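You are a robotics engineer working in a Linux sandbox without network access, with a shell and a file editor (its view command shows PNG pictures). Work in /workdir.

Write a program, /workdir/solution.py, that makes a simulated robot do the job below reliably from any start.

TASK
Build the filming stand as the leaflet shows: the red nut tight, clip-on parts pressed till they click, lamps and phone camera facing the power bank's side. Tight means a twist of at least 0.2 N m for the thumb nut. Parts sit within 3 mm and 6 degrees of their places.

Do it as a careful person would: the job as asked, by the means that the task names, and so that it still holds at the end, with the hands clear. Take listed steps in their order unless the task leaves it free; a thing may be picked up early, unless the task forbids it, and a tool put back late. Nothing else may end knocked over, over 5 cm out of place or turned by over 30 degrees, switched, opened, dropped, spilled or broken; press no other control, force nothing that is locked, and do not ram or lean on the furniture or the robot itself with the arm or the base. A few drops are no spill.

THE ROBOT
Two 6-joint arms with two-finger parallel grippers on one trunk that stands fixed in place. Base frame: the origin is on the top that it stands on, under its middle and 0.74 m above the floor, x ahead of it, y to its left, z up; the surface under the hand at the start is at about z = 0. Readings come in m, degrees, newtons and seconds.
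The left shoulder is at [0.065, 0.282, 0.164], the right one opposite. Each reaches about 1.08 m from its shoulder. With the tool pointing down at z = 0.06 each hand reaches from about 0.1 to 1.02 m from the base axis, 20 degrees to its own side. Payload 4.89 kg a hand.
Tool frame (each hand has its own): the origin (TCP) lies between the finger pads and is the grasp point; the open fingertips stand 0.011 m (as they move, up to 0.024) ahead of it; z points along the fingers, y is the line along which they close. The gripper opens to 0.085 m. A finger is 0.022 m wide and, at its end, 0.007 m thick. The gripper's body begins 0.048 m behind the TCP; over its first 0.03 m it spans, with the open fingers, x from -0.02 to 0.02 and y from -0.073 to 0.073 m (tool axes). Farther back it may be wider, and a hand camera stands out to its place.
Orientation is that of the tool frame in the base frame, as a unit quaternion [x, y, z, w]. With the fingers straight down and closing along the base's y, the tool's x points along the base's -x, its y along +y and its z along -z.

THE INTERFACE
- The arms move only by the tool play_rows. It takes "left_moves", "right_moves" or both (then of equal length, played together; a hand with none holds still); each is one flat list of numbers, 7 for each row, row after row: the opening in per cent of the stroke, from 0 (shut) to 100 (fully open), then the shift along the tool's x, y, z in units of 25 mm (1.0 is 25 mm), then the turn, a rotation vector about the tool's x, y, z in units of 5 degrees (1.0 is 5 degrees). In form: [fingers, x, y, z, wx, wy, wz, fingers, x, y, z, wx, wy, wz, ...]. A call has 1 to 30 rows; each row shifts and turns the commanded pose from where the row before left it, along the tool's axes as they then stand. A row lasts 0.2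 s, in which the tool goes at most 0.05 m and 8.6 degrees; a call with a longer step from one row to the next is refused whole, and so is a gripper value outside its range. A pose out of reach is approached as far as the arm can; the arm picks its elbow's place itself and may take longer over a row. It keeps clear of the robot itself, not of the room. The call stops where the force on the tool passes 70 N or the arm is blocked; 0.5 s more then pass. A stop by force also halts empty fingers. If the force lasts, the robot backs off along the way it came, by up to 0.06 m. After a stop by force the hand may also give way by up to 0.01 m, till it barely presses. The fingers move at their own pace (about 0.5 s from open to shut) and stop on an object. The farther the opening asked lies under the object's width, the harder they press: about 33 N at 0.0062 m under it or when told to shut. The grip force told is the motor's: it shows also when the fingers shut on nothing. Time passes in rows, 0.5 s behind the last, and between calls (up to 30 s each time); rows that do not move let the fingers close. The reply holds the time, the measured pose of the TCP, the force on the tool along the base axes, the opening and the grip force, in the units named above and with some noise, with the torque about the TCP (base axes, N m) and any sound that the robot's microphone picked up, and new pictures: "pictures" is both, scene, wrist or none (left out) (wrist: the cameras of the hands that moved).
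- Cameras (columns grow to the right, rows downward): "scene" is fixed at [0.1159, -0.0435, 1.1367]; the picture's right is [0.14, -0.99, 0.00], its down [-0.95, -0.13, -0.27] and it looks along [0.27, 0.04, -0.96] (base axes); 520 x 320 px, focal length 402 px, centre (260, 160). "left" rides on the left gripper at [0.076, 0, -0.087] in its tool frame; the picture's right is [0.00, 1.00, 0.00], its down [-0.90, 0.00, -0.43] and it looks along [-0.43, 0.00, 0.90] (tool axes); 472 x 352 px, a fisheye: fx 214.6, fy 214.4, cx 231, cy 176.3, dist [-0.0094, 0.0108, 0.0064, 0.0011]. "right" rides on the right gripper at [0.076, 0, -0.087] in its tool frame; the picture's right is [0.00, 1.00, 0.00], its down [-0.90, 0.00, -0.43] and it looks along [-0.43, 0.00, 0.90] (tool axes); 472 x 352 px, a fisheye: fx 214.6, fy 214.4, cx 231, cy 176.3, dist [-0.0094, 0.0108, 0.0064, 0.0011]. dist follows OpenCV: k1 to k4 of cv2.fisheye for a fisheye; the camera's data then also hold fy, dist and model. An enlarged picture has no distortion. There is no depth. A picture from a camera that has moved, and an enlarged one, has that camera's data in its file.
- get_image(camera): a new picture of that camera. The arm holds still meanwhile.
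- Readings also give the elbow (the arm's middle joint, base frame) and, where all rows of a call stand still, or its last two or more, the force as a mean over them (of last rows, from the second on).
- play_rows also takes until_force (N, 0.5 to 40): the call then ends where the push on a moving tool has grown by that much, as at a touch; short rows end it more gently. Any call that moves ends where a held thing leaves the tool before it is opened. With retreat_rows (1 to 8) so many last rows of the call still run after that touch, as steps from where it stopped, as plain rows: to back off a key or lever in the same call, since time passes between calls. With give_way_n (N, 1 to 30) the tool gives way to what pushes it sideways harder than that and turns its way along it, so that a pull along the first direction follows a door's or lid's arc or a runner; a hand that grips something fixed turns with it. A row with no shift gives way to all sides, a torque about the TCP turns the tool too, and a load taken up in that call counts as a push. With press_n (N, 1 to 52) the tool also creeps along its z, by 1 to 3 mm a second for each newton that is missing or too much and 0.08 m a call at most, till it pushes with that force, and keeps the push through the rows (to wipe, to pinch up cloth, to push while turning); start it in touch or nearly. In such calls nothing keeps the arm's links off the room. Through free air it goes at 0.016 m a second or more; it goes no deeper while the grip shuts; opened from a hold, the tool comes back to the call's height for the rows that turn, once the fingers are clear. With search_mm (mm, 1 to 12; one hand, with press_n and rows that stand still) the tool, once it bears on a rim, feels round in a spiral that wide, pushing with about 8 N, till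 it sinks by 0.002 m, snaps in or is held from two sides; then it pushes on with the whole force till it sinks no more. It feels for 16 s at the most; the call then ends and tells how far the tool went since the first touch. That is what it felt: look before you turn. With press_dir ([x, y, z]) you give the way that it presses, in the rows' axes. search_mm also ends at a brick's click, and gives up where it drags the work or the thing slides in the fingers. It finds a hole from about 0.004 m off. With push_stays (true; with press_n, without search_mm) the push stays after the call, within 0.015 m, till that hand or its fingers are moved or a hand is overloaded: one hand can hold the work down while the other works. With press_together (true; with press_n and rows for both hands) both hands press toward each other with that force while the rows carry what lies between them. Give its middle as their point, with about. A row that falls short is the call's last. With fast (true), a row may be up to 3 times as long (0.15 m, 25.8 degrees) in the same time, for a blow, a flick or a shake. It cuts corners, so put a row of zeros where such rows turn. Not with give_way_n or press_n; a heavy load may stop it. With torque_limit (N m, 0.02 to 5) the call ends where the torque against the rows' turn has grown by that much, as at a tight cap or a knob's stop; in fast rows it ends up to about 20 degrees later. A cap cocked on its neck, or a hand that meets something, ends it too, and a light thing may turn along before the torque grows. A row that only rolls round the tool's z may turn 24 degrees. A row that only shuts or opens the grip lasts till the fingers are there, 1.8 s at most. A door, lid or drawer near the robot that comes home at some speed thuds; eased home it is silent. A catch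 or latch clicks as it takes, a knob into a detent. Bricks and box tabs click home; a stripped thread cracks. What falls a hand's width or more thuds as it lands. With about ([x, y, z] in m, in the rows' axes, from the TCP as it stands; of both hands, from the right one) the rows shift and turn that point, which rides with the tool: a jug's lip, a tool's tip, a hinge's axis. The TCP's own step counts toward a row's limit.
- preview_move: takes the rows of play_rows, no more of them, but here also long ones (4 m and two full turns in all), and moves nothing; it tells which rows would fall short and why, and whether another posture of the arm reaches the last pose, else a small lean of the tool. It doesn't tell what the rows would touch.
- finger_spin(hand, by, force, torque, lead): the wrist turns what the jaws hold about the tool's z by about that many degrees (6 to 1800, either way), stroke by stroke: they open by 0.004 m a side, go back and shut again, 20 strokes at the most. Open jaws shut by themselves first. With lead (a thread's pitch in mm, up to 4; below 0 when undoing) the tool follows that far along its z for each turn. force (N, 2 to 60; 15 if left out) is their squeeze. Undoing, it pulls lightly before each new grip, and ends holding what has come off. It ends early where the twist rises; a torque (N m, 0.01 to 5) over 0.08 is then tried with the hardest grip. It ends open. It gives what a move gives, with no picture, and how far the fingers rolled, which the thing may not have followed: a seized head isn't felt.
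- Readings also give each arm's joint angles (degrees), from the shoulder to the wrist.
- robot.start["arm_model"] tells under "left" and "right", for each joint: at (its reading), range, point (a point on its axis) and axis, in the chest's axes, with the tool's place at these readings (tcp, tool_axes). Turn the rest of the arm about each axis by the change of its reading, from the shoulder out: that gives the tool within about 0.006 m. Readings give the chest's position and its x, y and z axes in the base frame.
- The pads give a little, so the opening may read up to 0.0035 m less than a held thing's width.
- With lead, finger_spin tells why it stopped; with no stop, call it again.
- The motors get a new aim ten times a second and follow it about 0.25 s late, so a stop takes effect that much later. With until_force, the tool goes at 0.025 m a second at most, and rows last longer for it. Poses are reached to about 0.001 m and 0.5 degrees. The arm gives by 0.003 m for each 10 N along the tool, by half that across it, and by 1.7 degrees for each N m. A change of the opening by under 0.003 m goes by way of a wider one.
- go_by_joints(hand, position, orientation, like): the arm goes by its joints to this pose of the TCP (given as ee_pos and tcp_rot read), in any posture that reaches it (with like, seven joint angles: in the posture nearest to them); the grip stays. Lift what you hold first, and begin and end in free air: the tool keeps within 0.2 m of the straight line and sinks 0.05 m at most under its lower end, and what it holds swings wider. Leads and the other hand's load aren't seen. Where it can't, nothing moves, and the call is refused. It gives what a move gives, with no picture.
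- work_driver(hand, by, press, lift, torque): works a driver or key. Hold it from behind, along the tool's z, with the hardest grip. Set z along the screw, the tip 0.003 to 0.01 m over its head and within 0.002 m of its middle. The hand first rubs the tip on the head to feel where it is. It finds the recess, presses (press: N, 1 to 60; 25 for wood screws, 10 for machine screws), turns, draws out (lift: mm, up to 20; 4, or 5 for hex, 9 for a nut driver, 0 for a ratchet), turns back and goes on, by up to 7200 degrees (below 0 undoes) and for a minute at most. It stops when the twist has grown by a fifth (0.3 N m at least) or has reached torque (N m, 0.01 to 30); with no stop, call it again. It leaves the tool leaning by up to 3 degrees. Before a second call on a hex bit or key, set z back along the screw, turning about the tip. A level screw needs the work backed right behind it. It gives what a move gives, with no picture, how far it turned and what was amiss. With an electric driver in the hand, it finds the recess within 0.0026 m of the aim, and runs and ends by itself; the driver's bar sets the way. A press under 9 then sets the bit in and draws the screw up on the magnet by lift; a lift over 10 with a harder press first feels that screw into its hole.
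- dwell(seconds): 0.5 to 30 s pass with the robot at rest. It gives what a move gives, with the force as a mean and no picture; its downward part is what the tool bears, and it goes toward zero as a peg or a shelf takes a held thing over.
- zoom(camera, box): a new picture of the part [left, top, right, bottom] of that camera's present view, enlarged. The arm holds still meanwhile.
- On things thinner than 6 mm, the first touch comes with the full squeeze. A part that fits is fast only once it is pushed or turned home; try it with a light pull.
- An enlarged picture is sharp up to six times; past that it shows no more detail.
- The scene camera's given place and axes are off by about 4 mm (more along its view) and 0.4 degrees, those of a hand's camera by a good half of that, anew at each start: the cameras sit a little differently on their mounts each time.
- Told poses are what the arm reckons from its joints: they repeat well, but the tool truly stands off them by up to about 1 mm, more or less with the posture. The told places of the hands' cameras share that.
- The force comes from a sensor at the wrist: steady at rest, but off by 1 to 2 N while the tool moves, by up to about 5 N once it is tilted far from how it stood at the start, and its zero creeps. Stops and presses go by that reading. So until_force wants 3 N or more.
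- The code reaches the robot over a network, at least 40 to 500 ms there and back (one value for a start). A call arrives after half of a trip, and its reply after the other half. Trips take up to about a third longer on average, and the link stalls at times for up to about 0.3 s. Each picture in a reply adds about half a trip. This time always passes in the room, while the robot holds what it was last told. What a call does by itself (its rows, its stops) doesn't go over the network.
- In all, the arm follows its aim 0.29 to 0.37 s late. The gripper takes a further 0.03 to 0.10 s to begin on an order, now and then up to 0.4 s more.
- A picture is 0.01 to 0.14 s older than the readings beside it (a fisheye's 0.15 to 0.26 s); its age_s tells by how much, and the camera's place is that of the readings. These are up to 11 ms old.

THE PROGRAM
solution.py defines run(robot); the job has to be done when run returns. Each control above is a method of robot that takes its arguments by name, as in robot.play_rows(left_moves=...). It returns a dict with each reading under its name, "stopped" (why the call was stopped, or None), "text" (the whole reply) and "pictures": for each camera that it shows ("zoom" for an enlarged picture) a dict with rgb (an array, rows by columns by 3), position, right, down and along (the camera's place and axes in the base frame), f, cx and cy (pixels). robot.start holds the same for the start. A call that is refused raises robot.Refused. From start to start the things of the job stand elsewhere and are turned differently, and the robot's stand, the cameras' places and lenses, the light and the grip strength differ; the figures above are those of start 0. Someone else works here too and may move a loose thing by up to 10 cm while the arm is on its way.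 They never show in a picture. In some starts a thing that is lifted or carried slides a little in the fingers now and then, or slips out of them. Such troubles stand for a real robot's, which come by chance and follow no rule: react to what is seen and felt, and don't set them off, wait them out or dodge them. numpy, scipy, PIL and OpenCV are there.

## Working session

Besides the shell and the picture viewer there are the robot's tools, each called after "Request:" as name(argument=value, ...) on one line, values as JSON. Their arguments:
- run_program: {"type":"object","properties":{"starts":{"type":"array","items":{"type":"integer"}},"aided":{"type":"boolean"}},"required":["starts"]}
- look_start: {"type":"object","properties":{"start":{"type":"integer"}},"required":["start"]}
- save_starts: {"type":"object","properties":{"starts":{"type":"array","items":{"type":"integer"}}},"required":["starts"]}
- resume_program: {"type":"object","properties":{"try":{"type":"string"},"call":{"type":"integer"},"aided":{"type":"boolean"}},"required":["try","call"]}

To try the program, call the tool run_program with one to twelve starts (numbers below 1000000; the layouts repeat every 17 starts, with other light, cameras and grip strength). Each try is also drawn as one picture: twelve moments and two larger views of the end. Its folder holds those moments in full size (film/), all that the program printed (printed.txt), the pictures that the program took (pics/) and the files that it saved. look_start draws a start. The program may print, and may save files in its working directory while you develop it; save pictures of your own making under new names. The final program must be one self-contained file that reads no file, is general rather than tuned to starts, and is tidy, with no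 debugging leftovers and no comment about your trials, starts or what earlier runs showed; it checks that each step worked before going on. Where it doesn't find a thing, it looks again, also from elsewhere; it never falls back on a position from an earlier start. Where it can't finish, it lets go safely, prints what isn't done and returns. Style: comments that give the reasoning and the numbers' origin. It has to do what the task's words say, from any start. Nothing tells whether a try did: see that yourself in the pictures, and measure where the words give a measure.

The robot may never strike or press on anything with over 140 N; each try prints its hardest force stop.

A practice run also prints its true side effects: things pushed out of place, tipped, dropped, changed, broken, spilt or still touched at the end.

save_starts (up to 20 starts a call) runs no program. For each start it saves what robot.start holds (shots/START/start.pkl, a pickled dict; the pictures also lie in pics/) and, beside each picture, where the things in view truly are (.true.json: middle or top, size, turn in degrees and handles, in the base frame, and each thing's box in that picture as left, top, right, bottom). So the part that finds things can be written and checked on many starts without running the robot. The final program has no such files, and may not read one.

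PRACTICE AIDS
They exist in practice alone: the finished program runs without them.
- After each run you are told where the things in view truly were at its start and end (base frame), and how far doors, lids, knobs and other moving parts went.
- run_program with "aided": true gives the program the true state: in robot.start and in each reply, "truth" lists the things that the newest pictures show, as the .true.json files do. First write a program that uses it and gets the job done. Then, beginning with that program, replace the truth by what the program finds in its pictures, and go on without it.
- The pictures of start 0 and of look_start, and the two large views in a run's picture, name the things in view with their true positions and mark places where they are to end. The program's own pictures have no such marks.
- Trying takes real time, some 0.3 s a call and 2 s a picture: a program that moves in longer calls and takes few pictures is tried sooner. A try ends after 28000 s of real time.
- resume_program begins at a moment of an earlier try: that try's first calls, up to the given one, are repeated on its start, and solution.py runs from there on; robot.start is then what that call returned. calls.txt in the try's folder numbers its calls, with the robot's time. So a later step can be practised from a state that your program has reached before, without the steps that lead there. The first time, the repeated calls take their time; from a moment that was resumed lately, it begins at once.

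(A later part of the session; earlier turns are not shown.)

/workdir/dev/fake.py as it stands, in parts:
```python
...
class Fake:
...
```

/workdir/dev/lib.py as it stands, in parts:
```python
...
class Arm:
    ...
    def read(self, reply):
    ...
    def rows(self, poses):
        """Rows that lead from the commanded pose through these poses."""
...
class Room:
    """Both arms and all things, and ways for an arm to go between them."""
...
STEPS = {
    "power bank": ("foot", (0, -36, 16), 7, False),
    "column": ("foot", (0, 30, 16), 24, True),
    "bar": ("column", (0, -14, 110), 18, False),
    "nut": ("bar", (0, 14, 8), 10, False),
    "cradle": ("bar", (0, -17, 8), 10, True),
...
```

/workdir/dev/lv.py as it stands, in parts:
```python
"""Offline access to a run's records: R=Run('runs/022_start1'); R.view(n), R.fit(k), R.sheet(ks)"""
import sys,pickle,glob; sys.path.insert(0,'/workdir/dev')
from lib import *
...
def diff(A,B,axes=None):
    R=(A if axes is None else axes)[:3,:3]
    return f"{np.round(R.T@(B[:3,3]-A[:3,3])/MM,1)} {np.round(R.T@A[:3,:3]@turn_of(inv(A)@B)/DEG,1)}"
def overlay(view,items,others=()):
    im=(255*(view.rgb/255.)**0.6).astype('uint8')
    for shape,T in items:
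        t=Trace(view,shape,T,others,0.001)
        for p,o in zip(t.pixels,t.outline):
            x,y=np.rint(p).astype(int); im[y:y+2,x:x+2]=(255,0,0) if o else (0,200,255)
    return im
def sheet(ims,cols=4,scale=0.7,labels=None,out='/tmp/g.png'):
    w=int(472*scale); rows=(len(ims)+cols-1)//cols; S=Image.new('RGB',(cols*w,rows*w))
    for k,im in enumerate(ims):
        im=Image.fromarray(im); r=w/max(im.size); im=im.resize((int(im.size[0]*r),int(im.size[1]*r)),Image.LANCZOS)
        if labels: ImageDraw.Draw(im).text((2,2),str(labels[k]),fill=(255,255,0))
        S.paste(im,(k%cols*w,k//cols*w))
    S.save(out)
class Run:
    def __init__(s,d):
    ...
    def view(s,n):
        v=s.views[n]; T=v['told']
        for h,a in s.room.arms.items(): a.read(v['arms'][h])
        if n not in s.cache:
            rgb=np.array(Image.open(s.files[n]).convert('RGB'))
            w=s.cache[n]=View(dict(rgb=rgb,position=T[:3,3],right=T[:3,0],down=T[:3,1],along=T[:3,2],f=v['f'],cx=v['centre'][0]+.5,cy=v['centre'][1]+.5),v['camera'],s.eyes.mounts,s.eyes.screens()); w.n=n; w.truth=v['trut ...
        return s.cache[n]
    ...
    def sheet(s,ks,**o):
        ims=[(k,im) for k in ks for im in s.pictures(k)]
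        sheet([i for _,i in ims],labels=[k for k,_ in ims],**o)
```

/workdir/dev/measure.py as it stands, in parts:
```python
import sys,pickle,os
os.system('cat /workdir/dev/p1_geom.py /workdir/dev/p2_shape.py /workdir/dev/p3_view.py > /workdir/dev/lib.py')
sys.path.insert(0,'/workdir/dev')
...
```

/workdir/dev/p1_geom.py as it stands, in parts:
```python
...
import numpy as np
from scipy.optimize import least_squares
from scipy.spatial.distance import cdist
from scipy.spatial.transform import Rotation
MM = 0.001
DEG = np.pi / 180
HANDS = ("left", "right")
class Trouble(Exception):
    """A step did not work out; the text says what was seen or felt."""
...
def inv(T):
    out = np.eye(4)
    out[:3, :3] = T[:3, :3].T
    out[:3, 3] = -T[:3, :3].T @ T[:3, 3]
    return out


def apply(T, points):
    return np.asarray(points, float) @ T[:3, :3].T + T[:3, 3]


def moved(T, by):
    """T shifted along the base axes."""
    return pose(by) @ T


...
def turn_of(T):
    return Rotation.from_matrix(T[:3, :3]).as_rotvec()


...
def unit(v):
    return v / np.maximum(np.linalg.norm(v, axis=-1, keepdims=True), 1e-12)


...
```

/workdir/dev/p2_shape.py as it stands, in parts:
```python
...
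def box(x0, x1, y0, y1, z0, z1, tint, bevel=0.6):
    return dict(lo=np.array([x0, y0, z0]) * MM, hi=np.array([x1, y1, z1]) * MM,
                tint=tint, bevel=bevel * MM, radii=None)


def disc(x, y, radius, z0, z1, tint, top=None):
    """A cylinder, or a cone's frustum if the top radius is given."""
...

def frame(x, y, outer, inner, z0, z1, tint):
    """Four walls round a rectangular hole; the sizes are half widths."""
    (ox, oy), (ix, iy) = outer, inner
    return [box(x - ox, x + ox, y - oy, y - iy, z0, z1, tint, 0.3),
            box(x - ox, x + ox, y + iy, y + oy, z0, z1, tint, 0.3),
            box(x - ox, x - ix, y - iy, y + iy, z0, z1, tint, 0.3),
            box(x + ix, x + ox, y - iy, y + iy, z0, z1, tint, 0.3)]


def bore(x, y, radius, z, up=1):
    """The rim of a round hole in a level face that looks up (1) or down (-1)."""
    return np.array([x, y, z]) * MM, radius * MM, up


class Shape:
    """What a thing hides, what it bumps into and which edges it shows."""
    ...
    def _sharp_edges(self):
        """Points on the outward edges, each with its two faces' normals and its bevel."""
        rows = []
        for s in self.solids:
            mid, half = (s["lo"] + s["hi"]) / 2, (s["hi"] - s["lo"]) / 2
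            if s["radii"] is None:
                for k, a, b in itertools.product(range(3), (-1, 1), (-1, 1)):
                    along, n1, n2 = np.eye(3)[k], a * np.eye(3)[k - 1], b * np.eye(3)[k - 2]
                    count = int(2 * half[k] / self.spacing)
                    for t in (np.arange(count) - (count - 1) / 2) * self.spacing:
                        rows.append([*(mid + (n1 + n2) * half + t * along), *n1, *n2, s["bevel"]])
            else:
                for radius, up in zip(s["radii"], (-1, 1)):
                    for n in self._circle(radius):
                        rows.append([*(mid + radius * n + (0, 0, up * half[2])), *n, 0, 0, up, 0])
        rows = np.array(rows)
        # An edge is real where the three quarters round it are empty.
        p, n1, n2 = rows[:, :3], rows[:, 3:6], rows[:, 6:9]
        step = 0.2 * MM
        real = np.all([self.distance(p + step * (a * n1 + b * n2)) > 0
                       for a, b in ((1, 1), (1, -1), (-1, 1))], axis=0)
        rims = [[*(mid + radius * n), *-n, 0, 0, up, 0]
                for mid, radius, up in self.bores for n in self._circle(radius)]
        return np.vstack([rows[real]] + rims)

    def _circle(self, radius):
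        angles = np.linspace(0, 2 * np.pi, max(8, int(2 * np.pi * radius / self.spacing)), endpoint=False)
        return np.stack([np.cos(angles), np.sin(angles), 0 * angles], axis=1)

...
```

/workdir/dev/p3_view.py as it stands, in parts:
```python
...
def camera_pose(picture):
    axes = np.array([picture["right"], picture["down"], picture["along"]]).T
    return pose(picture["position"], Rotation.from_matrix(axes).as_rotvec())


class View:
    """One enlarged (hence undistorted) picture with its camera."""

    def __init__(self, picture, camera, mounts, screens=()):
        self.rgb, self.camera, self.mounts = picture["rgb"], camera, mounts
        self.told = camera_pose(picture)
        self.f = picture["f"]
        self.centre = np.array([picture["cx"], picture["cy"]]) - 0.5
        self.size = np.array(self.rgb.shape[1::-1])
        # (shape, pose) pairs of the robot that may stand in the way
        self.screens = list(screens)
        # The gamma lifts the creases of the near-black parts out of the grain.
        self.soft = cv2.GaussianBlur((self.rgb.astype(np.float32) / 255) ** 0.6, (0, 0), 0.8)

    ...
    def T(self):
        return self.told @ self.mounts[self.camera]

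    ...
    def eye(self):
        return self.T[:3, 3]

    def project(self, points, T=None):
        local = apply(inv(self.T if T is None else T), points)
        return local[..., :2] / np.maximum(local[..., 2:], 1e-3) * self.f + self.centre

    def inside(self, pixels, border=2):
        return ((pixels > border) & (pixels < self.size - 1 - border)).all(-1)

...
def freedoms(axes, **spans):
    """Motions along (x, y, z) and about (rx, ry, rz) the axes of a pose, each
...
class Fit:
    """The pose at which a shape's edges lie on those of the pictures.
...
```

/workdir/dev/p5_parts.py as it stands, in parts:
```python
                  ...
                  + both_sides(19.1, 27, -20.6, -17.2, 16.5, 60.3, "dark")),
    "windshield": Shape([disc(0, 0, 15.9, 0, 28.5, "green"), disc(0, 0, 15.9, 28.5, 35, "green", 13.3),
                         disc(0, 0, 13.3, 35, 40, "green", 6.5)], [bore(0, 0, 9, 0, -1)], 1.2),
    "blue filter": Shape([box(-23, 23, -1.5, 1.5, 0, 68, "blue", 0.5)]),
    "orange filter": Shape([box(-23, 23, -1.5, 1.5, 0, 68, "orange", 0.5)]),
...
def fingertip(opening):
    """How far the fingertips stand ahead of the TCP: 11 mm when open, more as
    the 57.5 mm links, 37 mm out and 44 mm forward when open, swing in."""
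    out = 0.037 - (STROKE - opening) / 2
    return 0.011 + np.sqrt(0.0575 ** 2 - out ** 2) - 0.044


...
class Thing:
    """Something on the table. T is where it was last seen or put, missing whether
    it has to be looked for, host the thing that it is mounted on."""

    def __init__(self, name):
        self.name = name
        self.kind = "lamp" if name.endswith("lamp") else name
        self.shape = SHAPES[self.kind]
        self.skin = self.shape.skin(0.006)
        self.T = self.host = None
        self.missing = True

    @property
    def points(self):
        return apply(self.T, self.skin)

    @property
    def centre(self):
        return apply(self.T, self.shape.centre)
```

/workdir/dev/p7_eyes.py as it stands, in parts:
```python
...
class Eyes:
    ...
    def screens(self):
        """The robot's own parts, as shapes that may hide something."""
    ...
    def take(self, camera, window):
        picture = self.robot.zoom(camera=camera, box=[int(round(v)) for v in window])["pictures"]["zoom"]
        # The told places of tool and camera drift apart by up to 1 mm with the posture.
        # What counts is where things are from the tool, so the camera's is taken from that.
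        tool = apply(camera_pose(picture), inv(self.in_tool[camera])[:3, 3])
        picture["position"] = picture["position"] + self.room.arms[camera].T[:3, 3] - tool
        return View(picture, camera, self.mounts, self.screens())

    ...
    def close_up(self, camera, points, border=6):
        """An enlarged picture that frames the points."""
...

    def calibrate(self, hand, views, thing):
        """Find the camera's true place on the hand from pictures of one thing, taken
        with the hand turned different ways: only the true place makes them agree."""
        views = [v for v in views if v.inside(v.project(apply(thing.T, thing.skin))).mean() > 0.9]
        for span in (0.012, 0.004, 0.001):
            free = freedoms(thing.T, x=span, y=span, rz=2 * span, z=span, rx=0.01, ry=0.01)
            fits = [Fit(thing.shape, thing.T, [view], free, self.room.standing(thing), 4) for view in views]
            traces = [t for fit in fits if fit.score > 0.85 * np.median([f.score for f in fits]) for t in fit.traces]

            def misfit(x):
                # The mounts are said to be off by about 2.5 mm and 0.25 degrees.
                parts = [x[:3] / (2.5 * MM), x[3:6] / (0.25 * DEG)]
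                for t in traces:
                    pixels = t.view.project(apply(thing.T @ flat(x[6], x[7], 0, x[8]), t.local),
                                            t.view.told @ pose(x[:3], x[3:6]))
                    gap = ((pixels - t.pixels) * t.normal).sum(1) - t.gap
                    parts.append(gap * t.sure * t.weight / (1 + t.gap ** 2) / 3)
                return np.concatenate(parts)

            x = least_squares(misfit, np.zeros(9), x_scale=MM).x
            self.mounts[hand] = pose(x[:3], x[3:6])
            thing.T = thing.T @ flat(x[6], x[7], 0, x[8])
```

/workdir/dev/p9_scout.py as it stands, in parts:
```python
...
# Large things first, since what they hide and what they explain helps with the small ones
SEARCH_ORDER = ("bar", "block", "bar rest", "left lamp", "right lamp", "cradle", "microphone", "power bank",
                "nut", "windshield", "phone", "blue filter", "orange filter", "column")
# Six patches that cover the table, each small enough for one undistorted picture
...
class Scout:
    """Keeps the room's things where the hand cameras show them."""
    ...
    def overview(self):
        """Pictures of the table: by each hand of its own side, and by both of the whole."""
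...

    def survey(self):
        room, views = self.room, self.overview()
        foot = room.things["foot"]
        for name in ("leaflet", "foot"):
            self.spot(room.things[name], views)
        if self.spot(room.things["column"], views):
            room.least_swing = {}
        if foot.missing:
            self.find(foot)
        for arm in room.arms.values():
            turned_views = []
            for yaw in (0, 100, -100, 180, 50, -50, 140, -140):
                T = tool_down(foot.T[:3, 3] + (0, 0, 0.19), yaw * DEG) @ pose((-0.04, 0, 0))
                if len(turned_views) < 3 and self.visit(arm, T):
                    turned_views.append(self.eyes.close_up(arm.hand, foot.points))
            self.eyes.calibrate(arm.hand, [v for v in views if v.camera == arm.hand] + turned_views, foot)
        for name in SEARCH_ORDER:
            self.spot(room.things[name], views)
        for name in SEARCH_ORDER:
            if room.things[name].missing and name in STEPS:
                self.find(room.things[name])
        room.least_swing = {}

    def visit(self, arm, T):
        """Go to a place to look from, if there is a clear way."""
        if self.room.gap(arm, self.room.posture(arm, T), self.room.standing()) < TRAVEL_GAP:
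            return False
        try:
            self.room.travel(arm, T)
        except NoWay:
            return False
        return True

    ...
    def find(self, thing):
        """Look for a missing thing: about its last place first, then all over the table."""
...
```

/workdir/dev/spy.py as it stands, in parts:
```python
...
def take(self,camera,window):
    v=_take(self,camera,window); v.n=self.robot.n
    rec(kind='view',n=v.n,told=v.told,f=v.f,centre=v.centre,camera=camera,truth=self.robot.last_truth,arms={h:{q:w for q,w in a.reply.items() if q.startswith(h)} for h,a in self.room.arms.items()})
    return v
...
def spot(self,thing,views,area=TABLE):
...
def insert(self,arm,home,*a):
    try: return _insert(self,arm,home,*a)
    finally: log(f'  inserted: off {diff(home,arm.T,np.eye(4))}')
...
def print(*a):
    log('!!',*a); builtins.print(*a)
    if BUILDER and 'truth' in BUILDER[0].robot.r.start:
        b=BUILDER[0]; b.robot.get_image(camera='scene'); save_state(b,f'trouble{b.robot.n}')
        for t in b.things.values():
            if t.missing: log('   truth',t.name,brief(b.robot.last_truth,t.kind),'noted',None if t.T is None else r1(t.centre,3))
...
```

View /tmp/g.png

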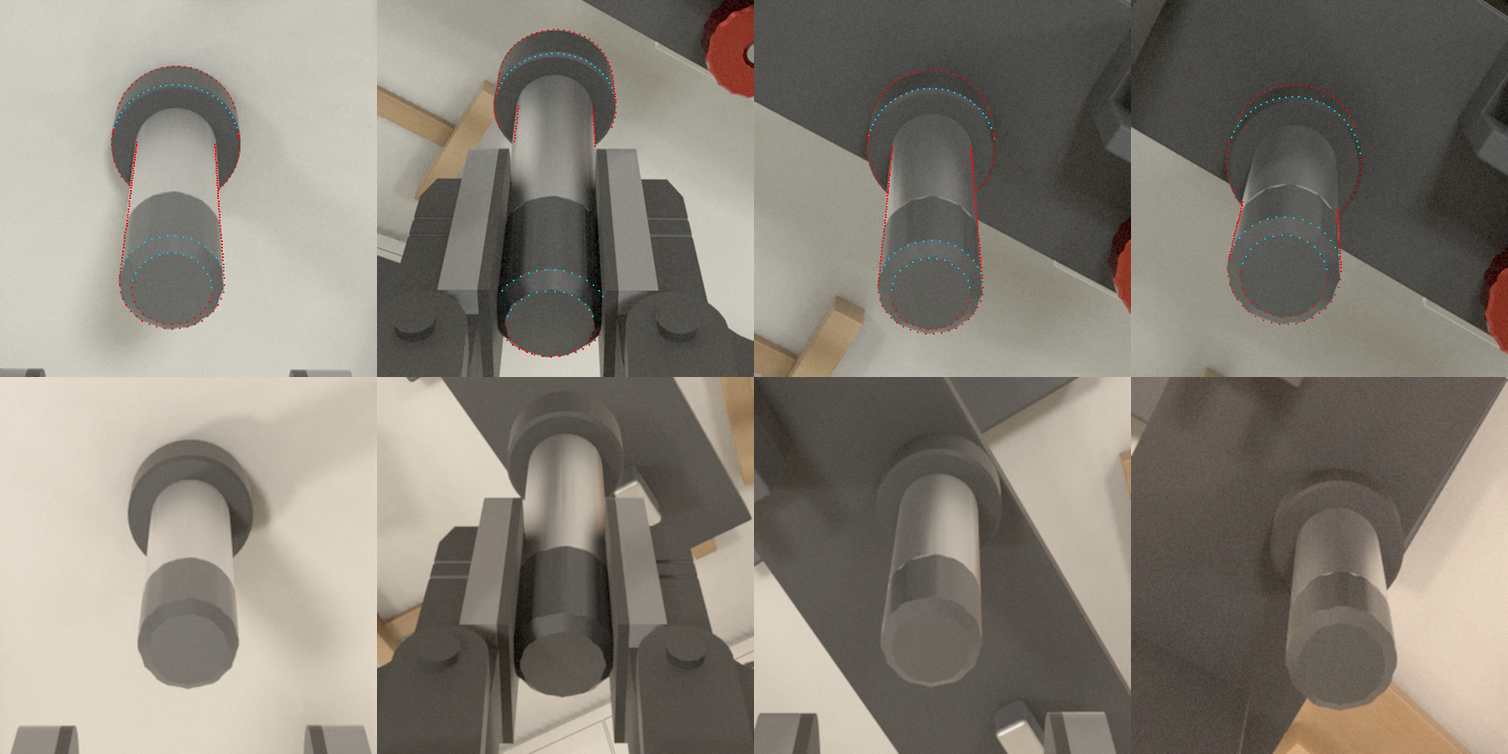

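```bash
cd /workdir && cat > dev/ed.py <<'E'
def sub(path,old,new,count=1):
    s=open('/workdir/dev/'+path).read(); assert s.count(old)>=1,(path,old[:60]); assert count!=1 or s.count(old)==1,(path,'many',old[:60])
    open('/workdir/dev/'+path,'w').write(s.replace(old,new))
def cut(path,start,end,new=''):
    s=open('/workdir/dev/'+path).read(); a=s.index(start); b=len(s) if end is None else s.index(end,a)
    open('/workdir/dev/'+path,'w').write(s[:a]+new+s[b:])
E
python3 - <<'E'
import sys; sys.path.insert(0,'/workdir/dev')
from ed import *
sub('p1_geom.py',"from scipy.optimize import least_squares\n","")
sub('p2_shape.py','''def frame(x, y, outer''','''def dome(radius, z, tint):
    """Half a ball. Thin discs inside it stand in for its bulk; its only edge is its outline."""
    heights = radius * np.array([0, 0.1, 0.4, 0.65, 0.85, 0.98])
    discs = [dict(disc(0, 0, np.sqrt(radius ** 2 - top ** 2), z + low, z + top, tint), bevel=None)
             for low, top in zip(heights, heights[1:])]
    discs[0]["ball"] = radius * MM
    return discs


def frame(x, y, outer''')
sub('p2_shape.py','''                        rows.append([*(mid + (n1 + n2) * half + t * along), *n1, *n2, s["bevel"]])
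            else:''','''                        rows.append([*(mid + (n1 + n2) * half + t * along), *n1, *n2, s["bevel"]])
            elif s["bevel"] is not None:''')
sub('p2_shape.py','''            if s["radii"] is None:
                continue
            mid = (s["lo"] + s["hi"]) / 2
            (r0, r1), height = s["radii"], s["hi"][2] - s["lo"][2]
            off = eye - (mid[0], mid[1], s["lo"][2])
''','''            off = eye - (*(s["lo"] + s["hi"])[:2] / 2, s["lo"][2])
            if "ball" in s:
                radius, towards = s["ball"], unit(off)
                sine, across = radius / np.linalg.norm(off), unit(np.cross(off, (0.01, 0, 1)))
                n = sine * towards + np.sqrt(1 - sine ** 2) * self._circle(radius) @ [across, np.cross(towards, across), towards]
                n = n[n[:, 2] > 0]
                q = eye - off + radius * n
                found.append((q, unit(np.cross(towards, n)), np.ones(len(n), bool), q + 0.1 * MM * n))
            if s["radii"] is None or s["bevel"] is None:
                continue
            (r0, r1), height = s["radii"], s["hi"][2] - s["lo"][2]
''')
cut('p5_parts.py','    "windshield": Shape','    "blue filter"','''    "windshield": Shape([disc(0, 0, 15.9, 0, 24, "green")] + dome(15.9, 24, "green"), [bore(0, 0, 9, 0, -1)], 1.2),
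''')
cut('p3_view.py','    def __init__(self, picture, camera, mounts','        self.f = picture','''    def __init__(self, picture, T, screens):
        self.rgb, self.T, self.eye = picture["rgb"], T, T[:3, 3]
''')
sub('p3_view.py',"self.screens = list(screens)","self.screens = screens")
cut('p3_view.py','    @property\n    def T(self)','    def inside','''    def project(self, points):
        local = apply(inv(self.T), points)
        return local[..., :2] / np.maximum(local[..., 2:], 1e-3) * self.f + self.centre

''')
sub('p7_eyes.py','''        picture["position"] = picture["position"] + self.room.arms[camera].T[:3, 3] - tool
        return View(picture, camera, self.mounts, self.screens())''','''        told = moved(camera_pose(picture), self.room.arms[camera].T[:3, 3] - tool)
        return View(picture, told @ self.mounts[camera], self.screens())''')
cut('p7_eyes.py','    def calibrate',None,'''    def calibrate(self, arm):
        """Find the camera's true place, some 2 mm off the told one, by the pale strip that
        it sees on the side of each open fingertip."""
        y = arm.opening / MM / 2
        strips = Shape([box(10.9, 11, *sorted((way * (y + 1.87), way * (y + 6.92))), -26.9, 7.1, "pale", 0)
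                        for way in (-1, 1)], spacing=1.0)
        views = [self.close_up(arm.hand, apply(arm.T, [low, high]), 22) for low, high in zip(strips.lo, strips.hi)]
        for view in views:
            view.screens = []
        fit = Fit(strips, arm.T, views, freedoms(arm.T, x=0.008, y=0.006, z=0.01, rx=0.01, ry=0.01, rz=0.01))
        if fit.score < 0.7:
            raise Trouble(f"the {arm.hand} camera doesn't show its fingertips")
        seen = inv(views[0].T) @ fit.T
        self.mounts[arm.hand] = self.mounts[arm.hand] @ inv(views[0].T) @ arm.T @ inv(seen)


''')
cut('p9_scout.py','    def survey','    def visit','''    def survey(self):
        room = self.room
        for arm in room.arms.values():
            self.eyes.calibrate(arm)
        views = self.overview()
        for name in SEARCH_ORDER:
            self.spot(room.things[name], views)
        for name in ("column", "foot", *STEPS):
            if room.things[name].missing:
                self.find(room.things[name])
            room.least_swing = {}

''')
sub('p9_scout.py','''SEARCH_ORDER = ("bar", "block", "bar rest", "left lamp", "right lamp", "cradle", "microphone", "power bank",
                "nut", "windshield", "phone", "blue filter", "orange filter", "column")''','''SEARCH_ORDER = ("leaflet", "foot", "bar", "block", "bar rest", "left lamp", "right lamp", "cradle", "microphone",
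                "power bank", "nut", "windshield", "phone", "blue filter", "orange filter", "column")''')
# dev tools
sub('lv.py',"f=v['f'],cx=v['centre'][0]+.5,cy=v['centre'][1]+.5),v['camera'],s.eyes.mounts,s.eyes.screens()); w.n=n;","f=v['f'],cx=v['centre'][0]+.5,cy=v['centre'][1]+.5),v['T'] if 'T' in v else T@s.eyes.mounts[v['camera']],s.eyes.screens()); w.camera=v['camera']; w.n=n;")
sub('lv.py',"v=s.views[n]; T=v['told']","v=s.views[n]; T=v.get('told',v.get('T'))")
sub('spy.py',"told=v.told,","T=v.T,")
open('/workdir/dev/data.py','w').write('''"""Offline access to the survey data (dev/sets)."""
import pickle, glob, numpy as np, sys
sys.path.insert(0,'/workdir/dev')
import fake
ALL=sorted(int(p.split('/')[-1][:-4]) for p in glob.glob('/workdir/dev/sets/*.pkl'))
def load(s,L):
    d=pickle.load(open(f'/workdir/dev/sets/{s}.pkl','rb'))
    robot=fake.Fake(s%17,L); robot.start=d['start']
    room=L.Room(robot); scout=L.Scout(room); views=[]
    for v in d['views']:
        for h,a in room.arms.items(): a.read(v['arms'][h])
        views.append(L.View(dict(rgb=v['rgb'],f=v['f'],cx=v['centre'][0]+.5,cy=v['centre'][1]+.5),v['T'],scout.eyes.screens()))
    return room,scout,views,d['truth']
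''')
E
dev/build.sh; cat > /tmp/a.py <<'E'
import sys; sys.path.insert(0,'/workdir/dev')
from lv import *
ref={}
for s in (34,36,38,39,42,43,45,46,48,50):
    R=Run(f'023_start{s}'); p=R.of('pads')[0]
    for h in HANDS:
        out=[]
        for key in ('pads','pads2'):
            R.eyes.mounts[h]=np.eye(4); vs=[R.view(n) for n in p[h+key]]; it=iter(vs); R.eyes.close_up=lambda *a: next(it)
            R.eyes.calibrate(R.room.arms[h]); M=R.eyes.mounts[h]; out+=[(M[:3,3]/MM).round(1),(turn_of(M)/DEG).round(2)]
        print(s,h[0],*out)
R=Run('022_start5'); ims=[]
for k in (46,47,48,57):
    r=R.fits[k]; th,views=R.load(r); f=R.scout.fit(th,views,r['axes'],r['searched'],**r['spans']); print(diff(r['before'],f.T,r['axes']),f.score,f.support); ims.append(overlay(views[0],[(th.shape,f.T)]))
sheet(ims,4,0.7)
E
timeout 300 python3 /tmp/a.py
```

```text
34 l [ 0.1  0.7 -1.6] [0.03 0.06 0.18] [ 0.3  0.9 -1.7] [ 0.08 -0.06  0.05]
34 r [ 0.7  0.  -5.1] [0.   0.13 0.04] [ 0.8  0.2 -5.1] [ 0.08  0.07 -0.01]
36 l [ 0.3 -0.4 -2.6] [ 0.05 -0.01 -0.04] [ 0.4 -0.6 -2.5] [-0.03 -0.    0.03]
36 r [-0.9 -1.1  0.7] [-0.02 -0.09 -0.04] [-0.9 -1.2  0.7] [-0.06 -0.11 -0.05]
38 l [-0.3  0.8  1.3] [-0.   -0.01 -0.13] [-0.3  0.7  1.3] [-0.03  0.01 -0.05]
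38 r [-1.7  1.7  0.7] [ 0.01 -0.09 -0.1 ] [-1.8  1.6  0.8] [-0.   -0.07 -0.11]
39 l [ 0.2  1.8 -3. ] [ 0.03 -0.02 -0.  ] [ 0.3  2.  -3. ] [ 0.06 -0.02  0.05]
39 r [0.1 1.4 3.9] [-0.02  0.18  0.23] [0.1 1.5 3.9] [0.04 0.16 0.16]
42 l [-0.2  2.8  3.4] [-0.09  0.13  0.2 ] [-0.2  2.9  3.4] [-0.06  0.15  0.32]
42 r [ 2.2  1.9 -4.8] [-0.06  0.02  0.07] [ 2.2  1.9 -4.8] [-0.03  0.04  0.09]
43 l [ 2.1 -0.6 -1. ] [ 0.11 -0.1  -0.08] [ 2.1 -0.7 -0.9] [ 0.07 -0.09 -0.07]
43 r [-2.8  4.1  6.4] [ 0.08 -0.06  0.1 ] [-0.7  3.2  1. ] [ 0.1  -0.04 -0.08]
45 l [2.  4.1 3.9] [-0.05 -0.02 -0.09] [2.  4.1 3.9] [0.01 0.   0.01]
45 r [-0.   0.1  2.1] [ 0.05 -0.1  -0.12] [-0.  -0.1  2.1] [-0.04 -0.13 -0.25]
46 l [-2.2  0.5  2.9] [ 0.04 -0.06 -0.04] [-2.2  0.6  2.6] [ 0.07 -0.05 -0.01]
46 r [-3.8  2.1  2.2] [ 0.02 -0.04 -0.06] [-1.4  0.5 -2.5] [-0.02  0.01  0.09]
48 l [2.9 2.3 5. ] [-0.01  0.05 -0.09] [ 0.5  1.7 -0.9] [ 0.17  0.04 -0.03]
48 r [-0.4  1.6 -2.5] [-0.08  0.05  0.08] [-0.5  1.8 -2.5] [-0.    0.1   0.13]
50 l [-3.8  4.9  2.9] [0.11 0.04 0.15] [-3.7  4.8  2.9] [ 0.08 -0.    0.16]
50 r [0.4 0.  0.3] [0.11 0.01 0.03] [0.4 0.  0.4] [ 0.13 -0.02 -0.09]
[-0.7  0.1  0.1] [0. 0. 0.] 0.7429066454505501 0.6984818368743255
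[-0.2 -0.1 -0. ] [-0. -0.  0.] 0.6928633350804546 0.6863031647767454
[ 1.2 -0.2 -2.8] [0.  1.2 0. ] 0.9337719529826946 0.9215000762329087
[-0.3 -0.   0.1] [-0.   1.8 -0. ] 0.9489021624761524 0.9633882202605912
```

```bash
cd /workdir; wc -l dev/*.py; ls runs | tail -30
```

```text
    13 dev/data.py
    11 dev/dbg.py
     6 dev/ed.py
    42 dev/explib.py
    30 dev/fake.py
    42 dev/flow.py
    15 dev/grid.py
  1841 dev/lib.py
    52 dev/lv.py
    94 dev/measure.py
    22 dev/mkdata.py
  1856 dev/oldlib.py
   101 dev/p1_geom.py
   174 dev/p2_shape.py
   273 dev/p3_view.py
    77 dev/p4_kin.py
   110 dev/p5_parts.py
   364 dev/p6_arm.py
    71 dev/p7_eyes.py
   121 dev/p8_find.py
   131 dev/p9_scout.py
   126 dev/q1_plan.py
   293 dev/q2_build.py
    19 dev/rect.py
   120 dev/spy.py
     6 dev/state.py
    17 dev/truth.py
    13 dev/x_basic.py
    11 dev/x_col.py
    46 dev/x_mech.py
    40 dev/x_pads.py
    14 dev/x_pop.py
    39 dev/x_survey.py
     6 dev/x_truthspot.py
  6196 total
013_start30
013_start31
013_start32
013_start33
014_start1
015_start1
016_start1
017_start1
018_start1
019_start1
020_start1
021_start1
021_start11
021_start4
022_start11
022_start12
022_start2
022_start4
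022_start5
022_start8
023_start34
023_start36
023_start38
023_start39
023_start42
023_start43
023_start45
023_start46
023_start48
023_start50
```

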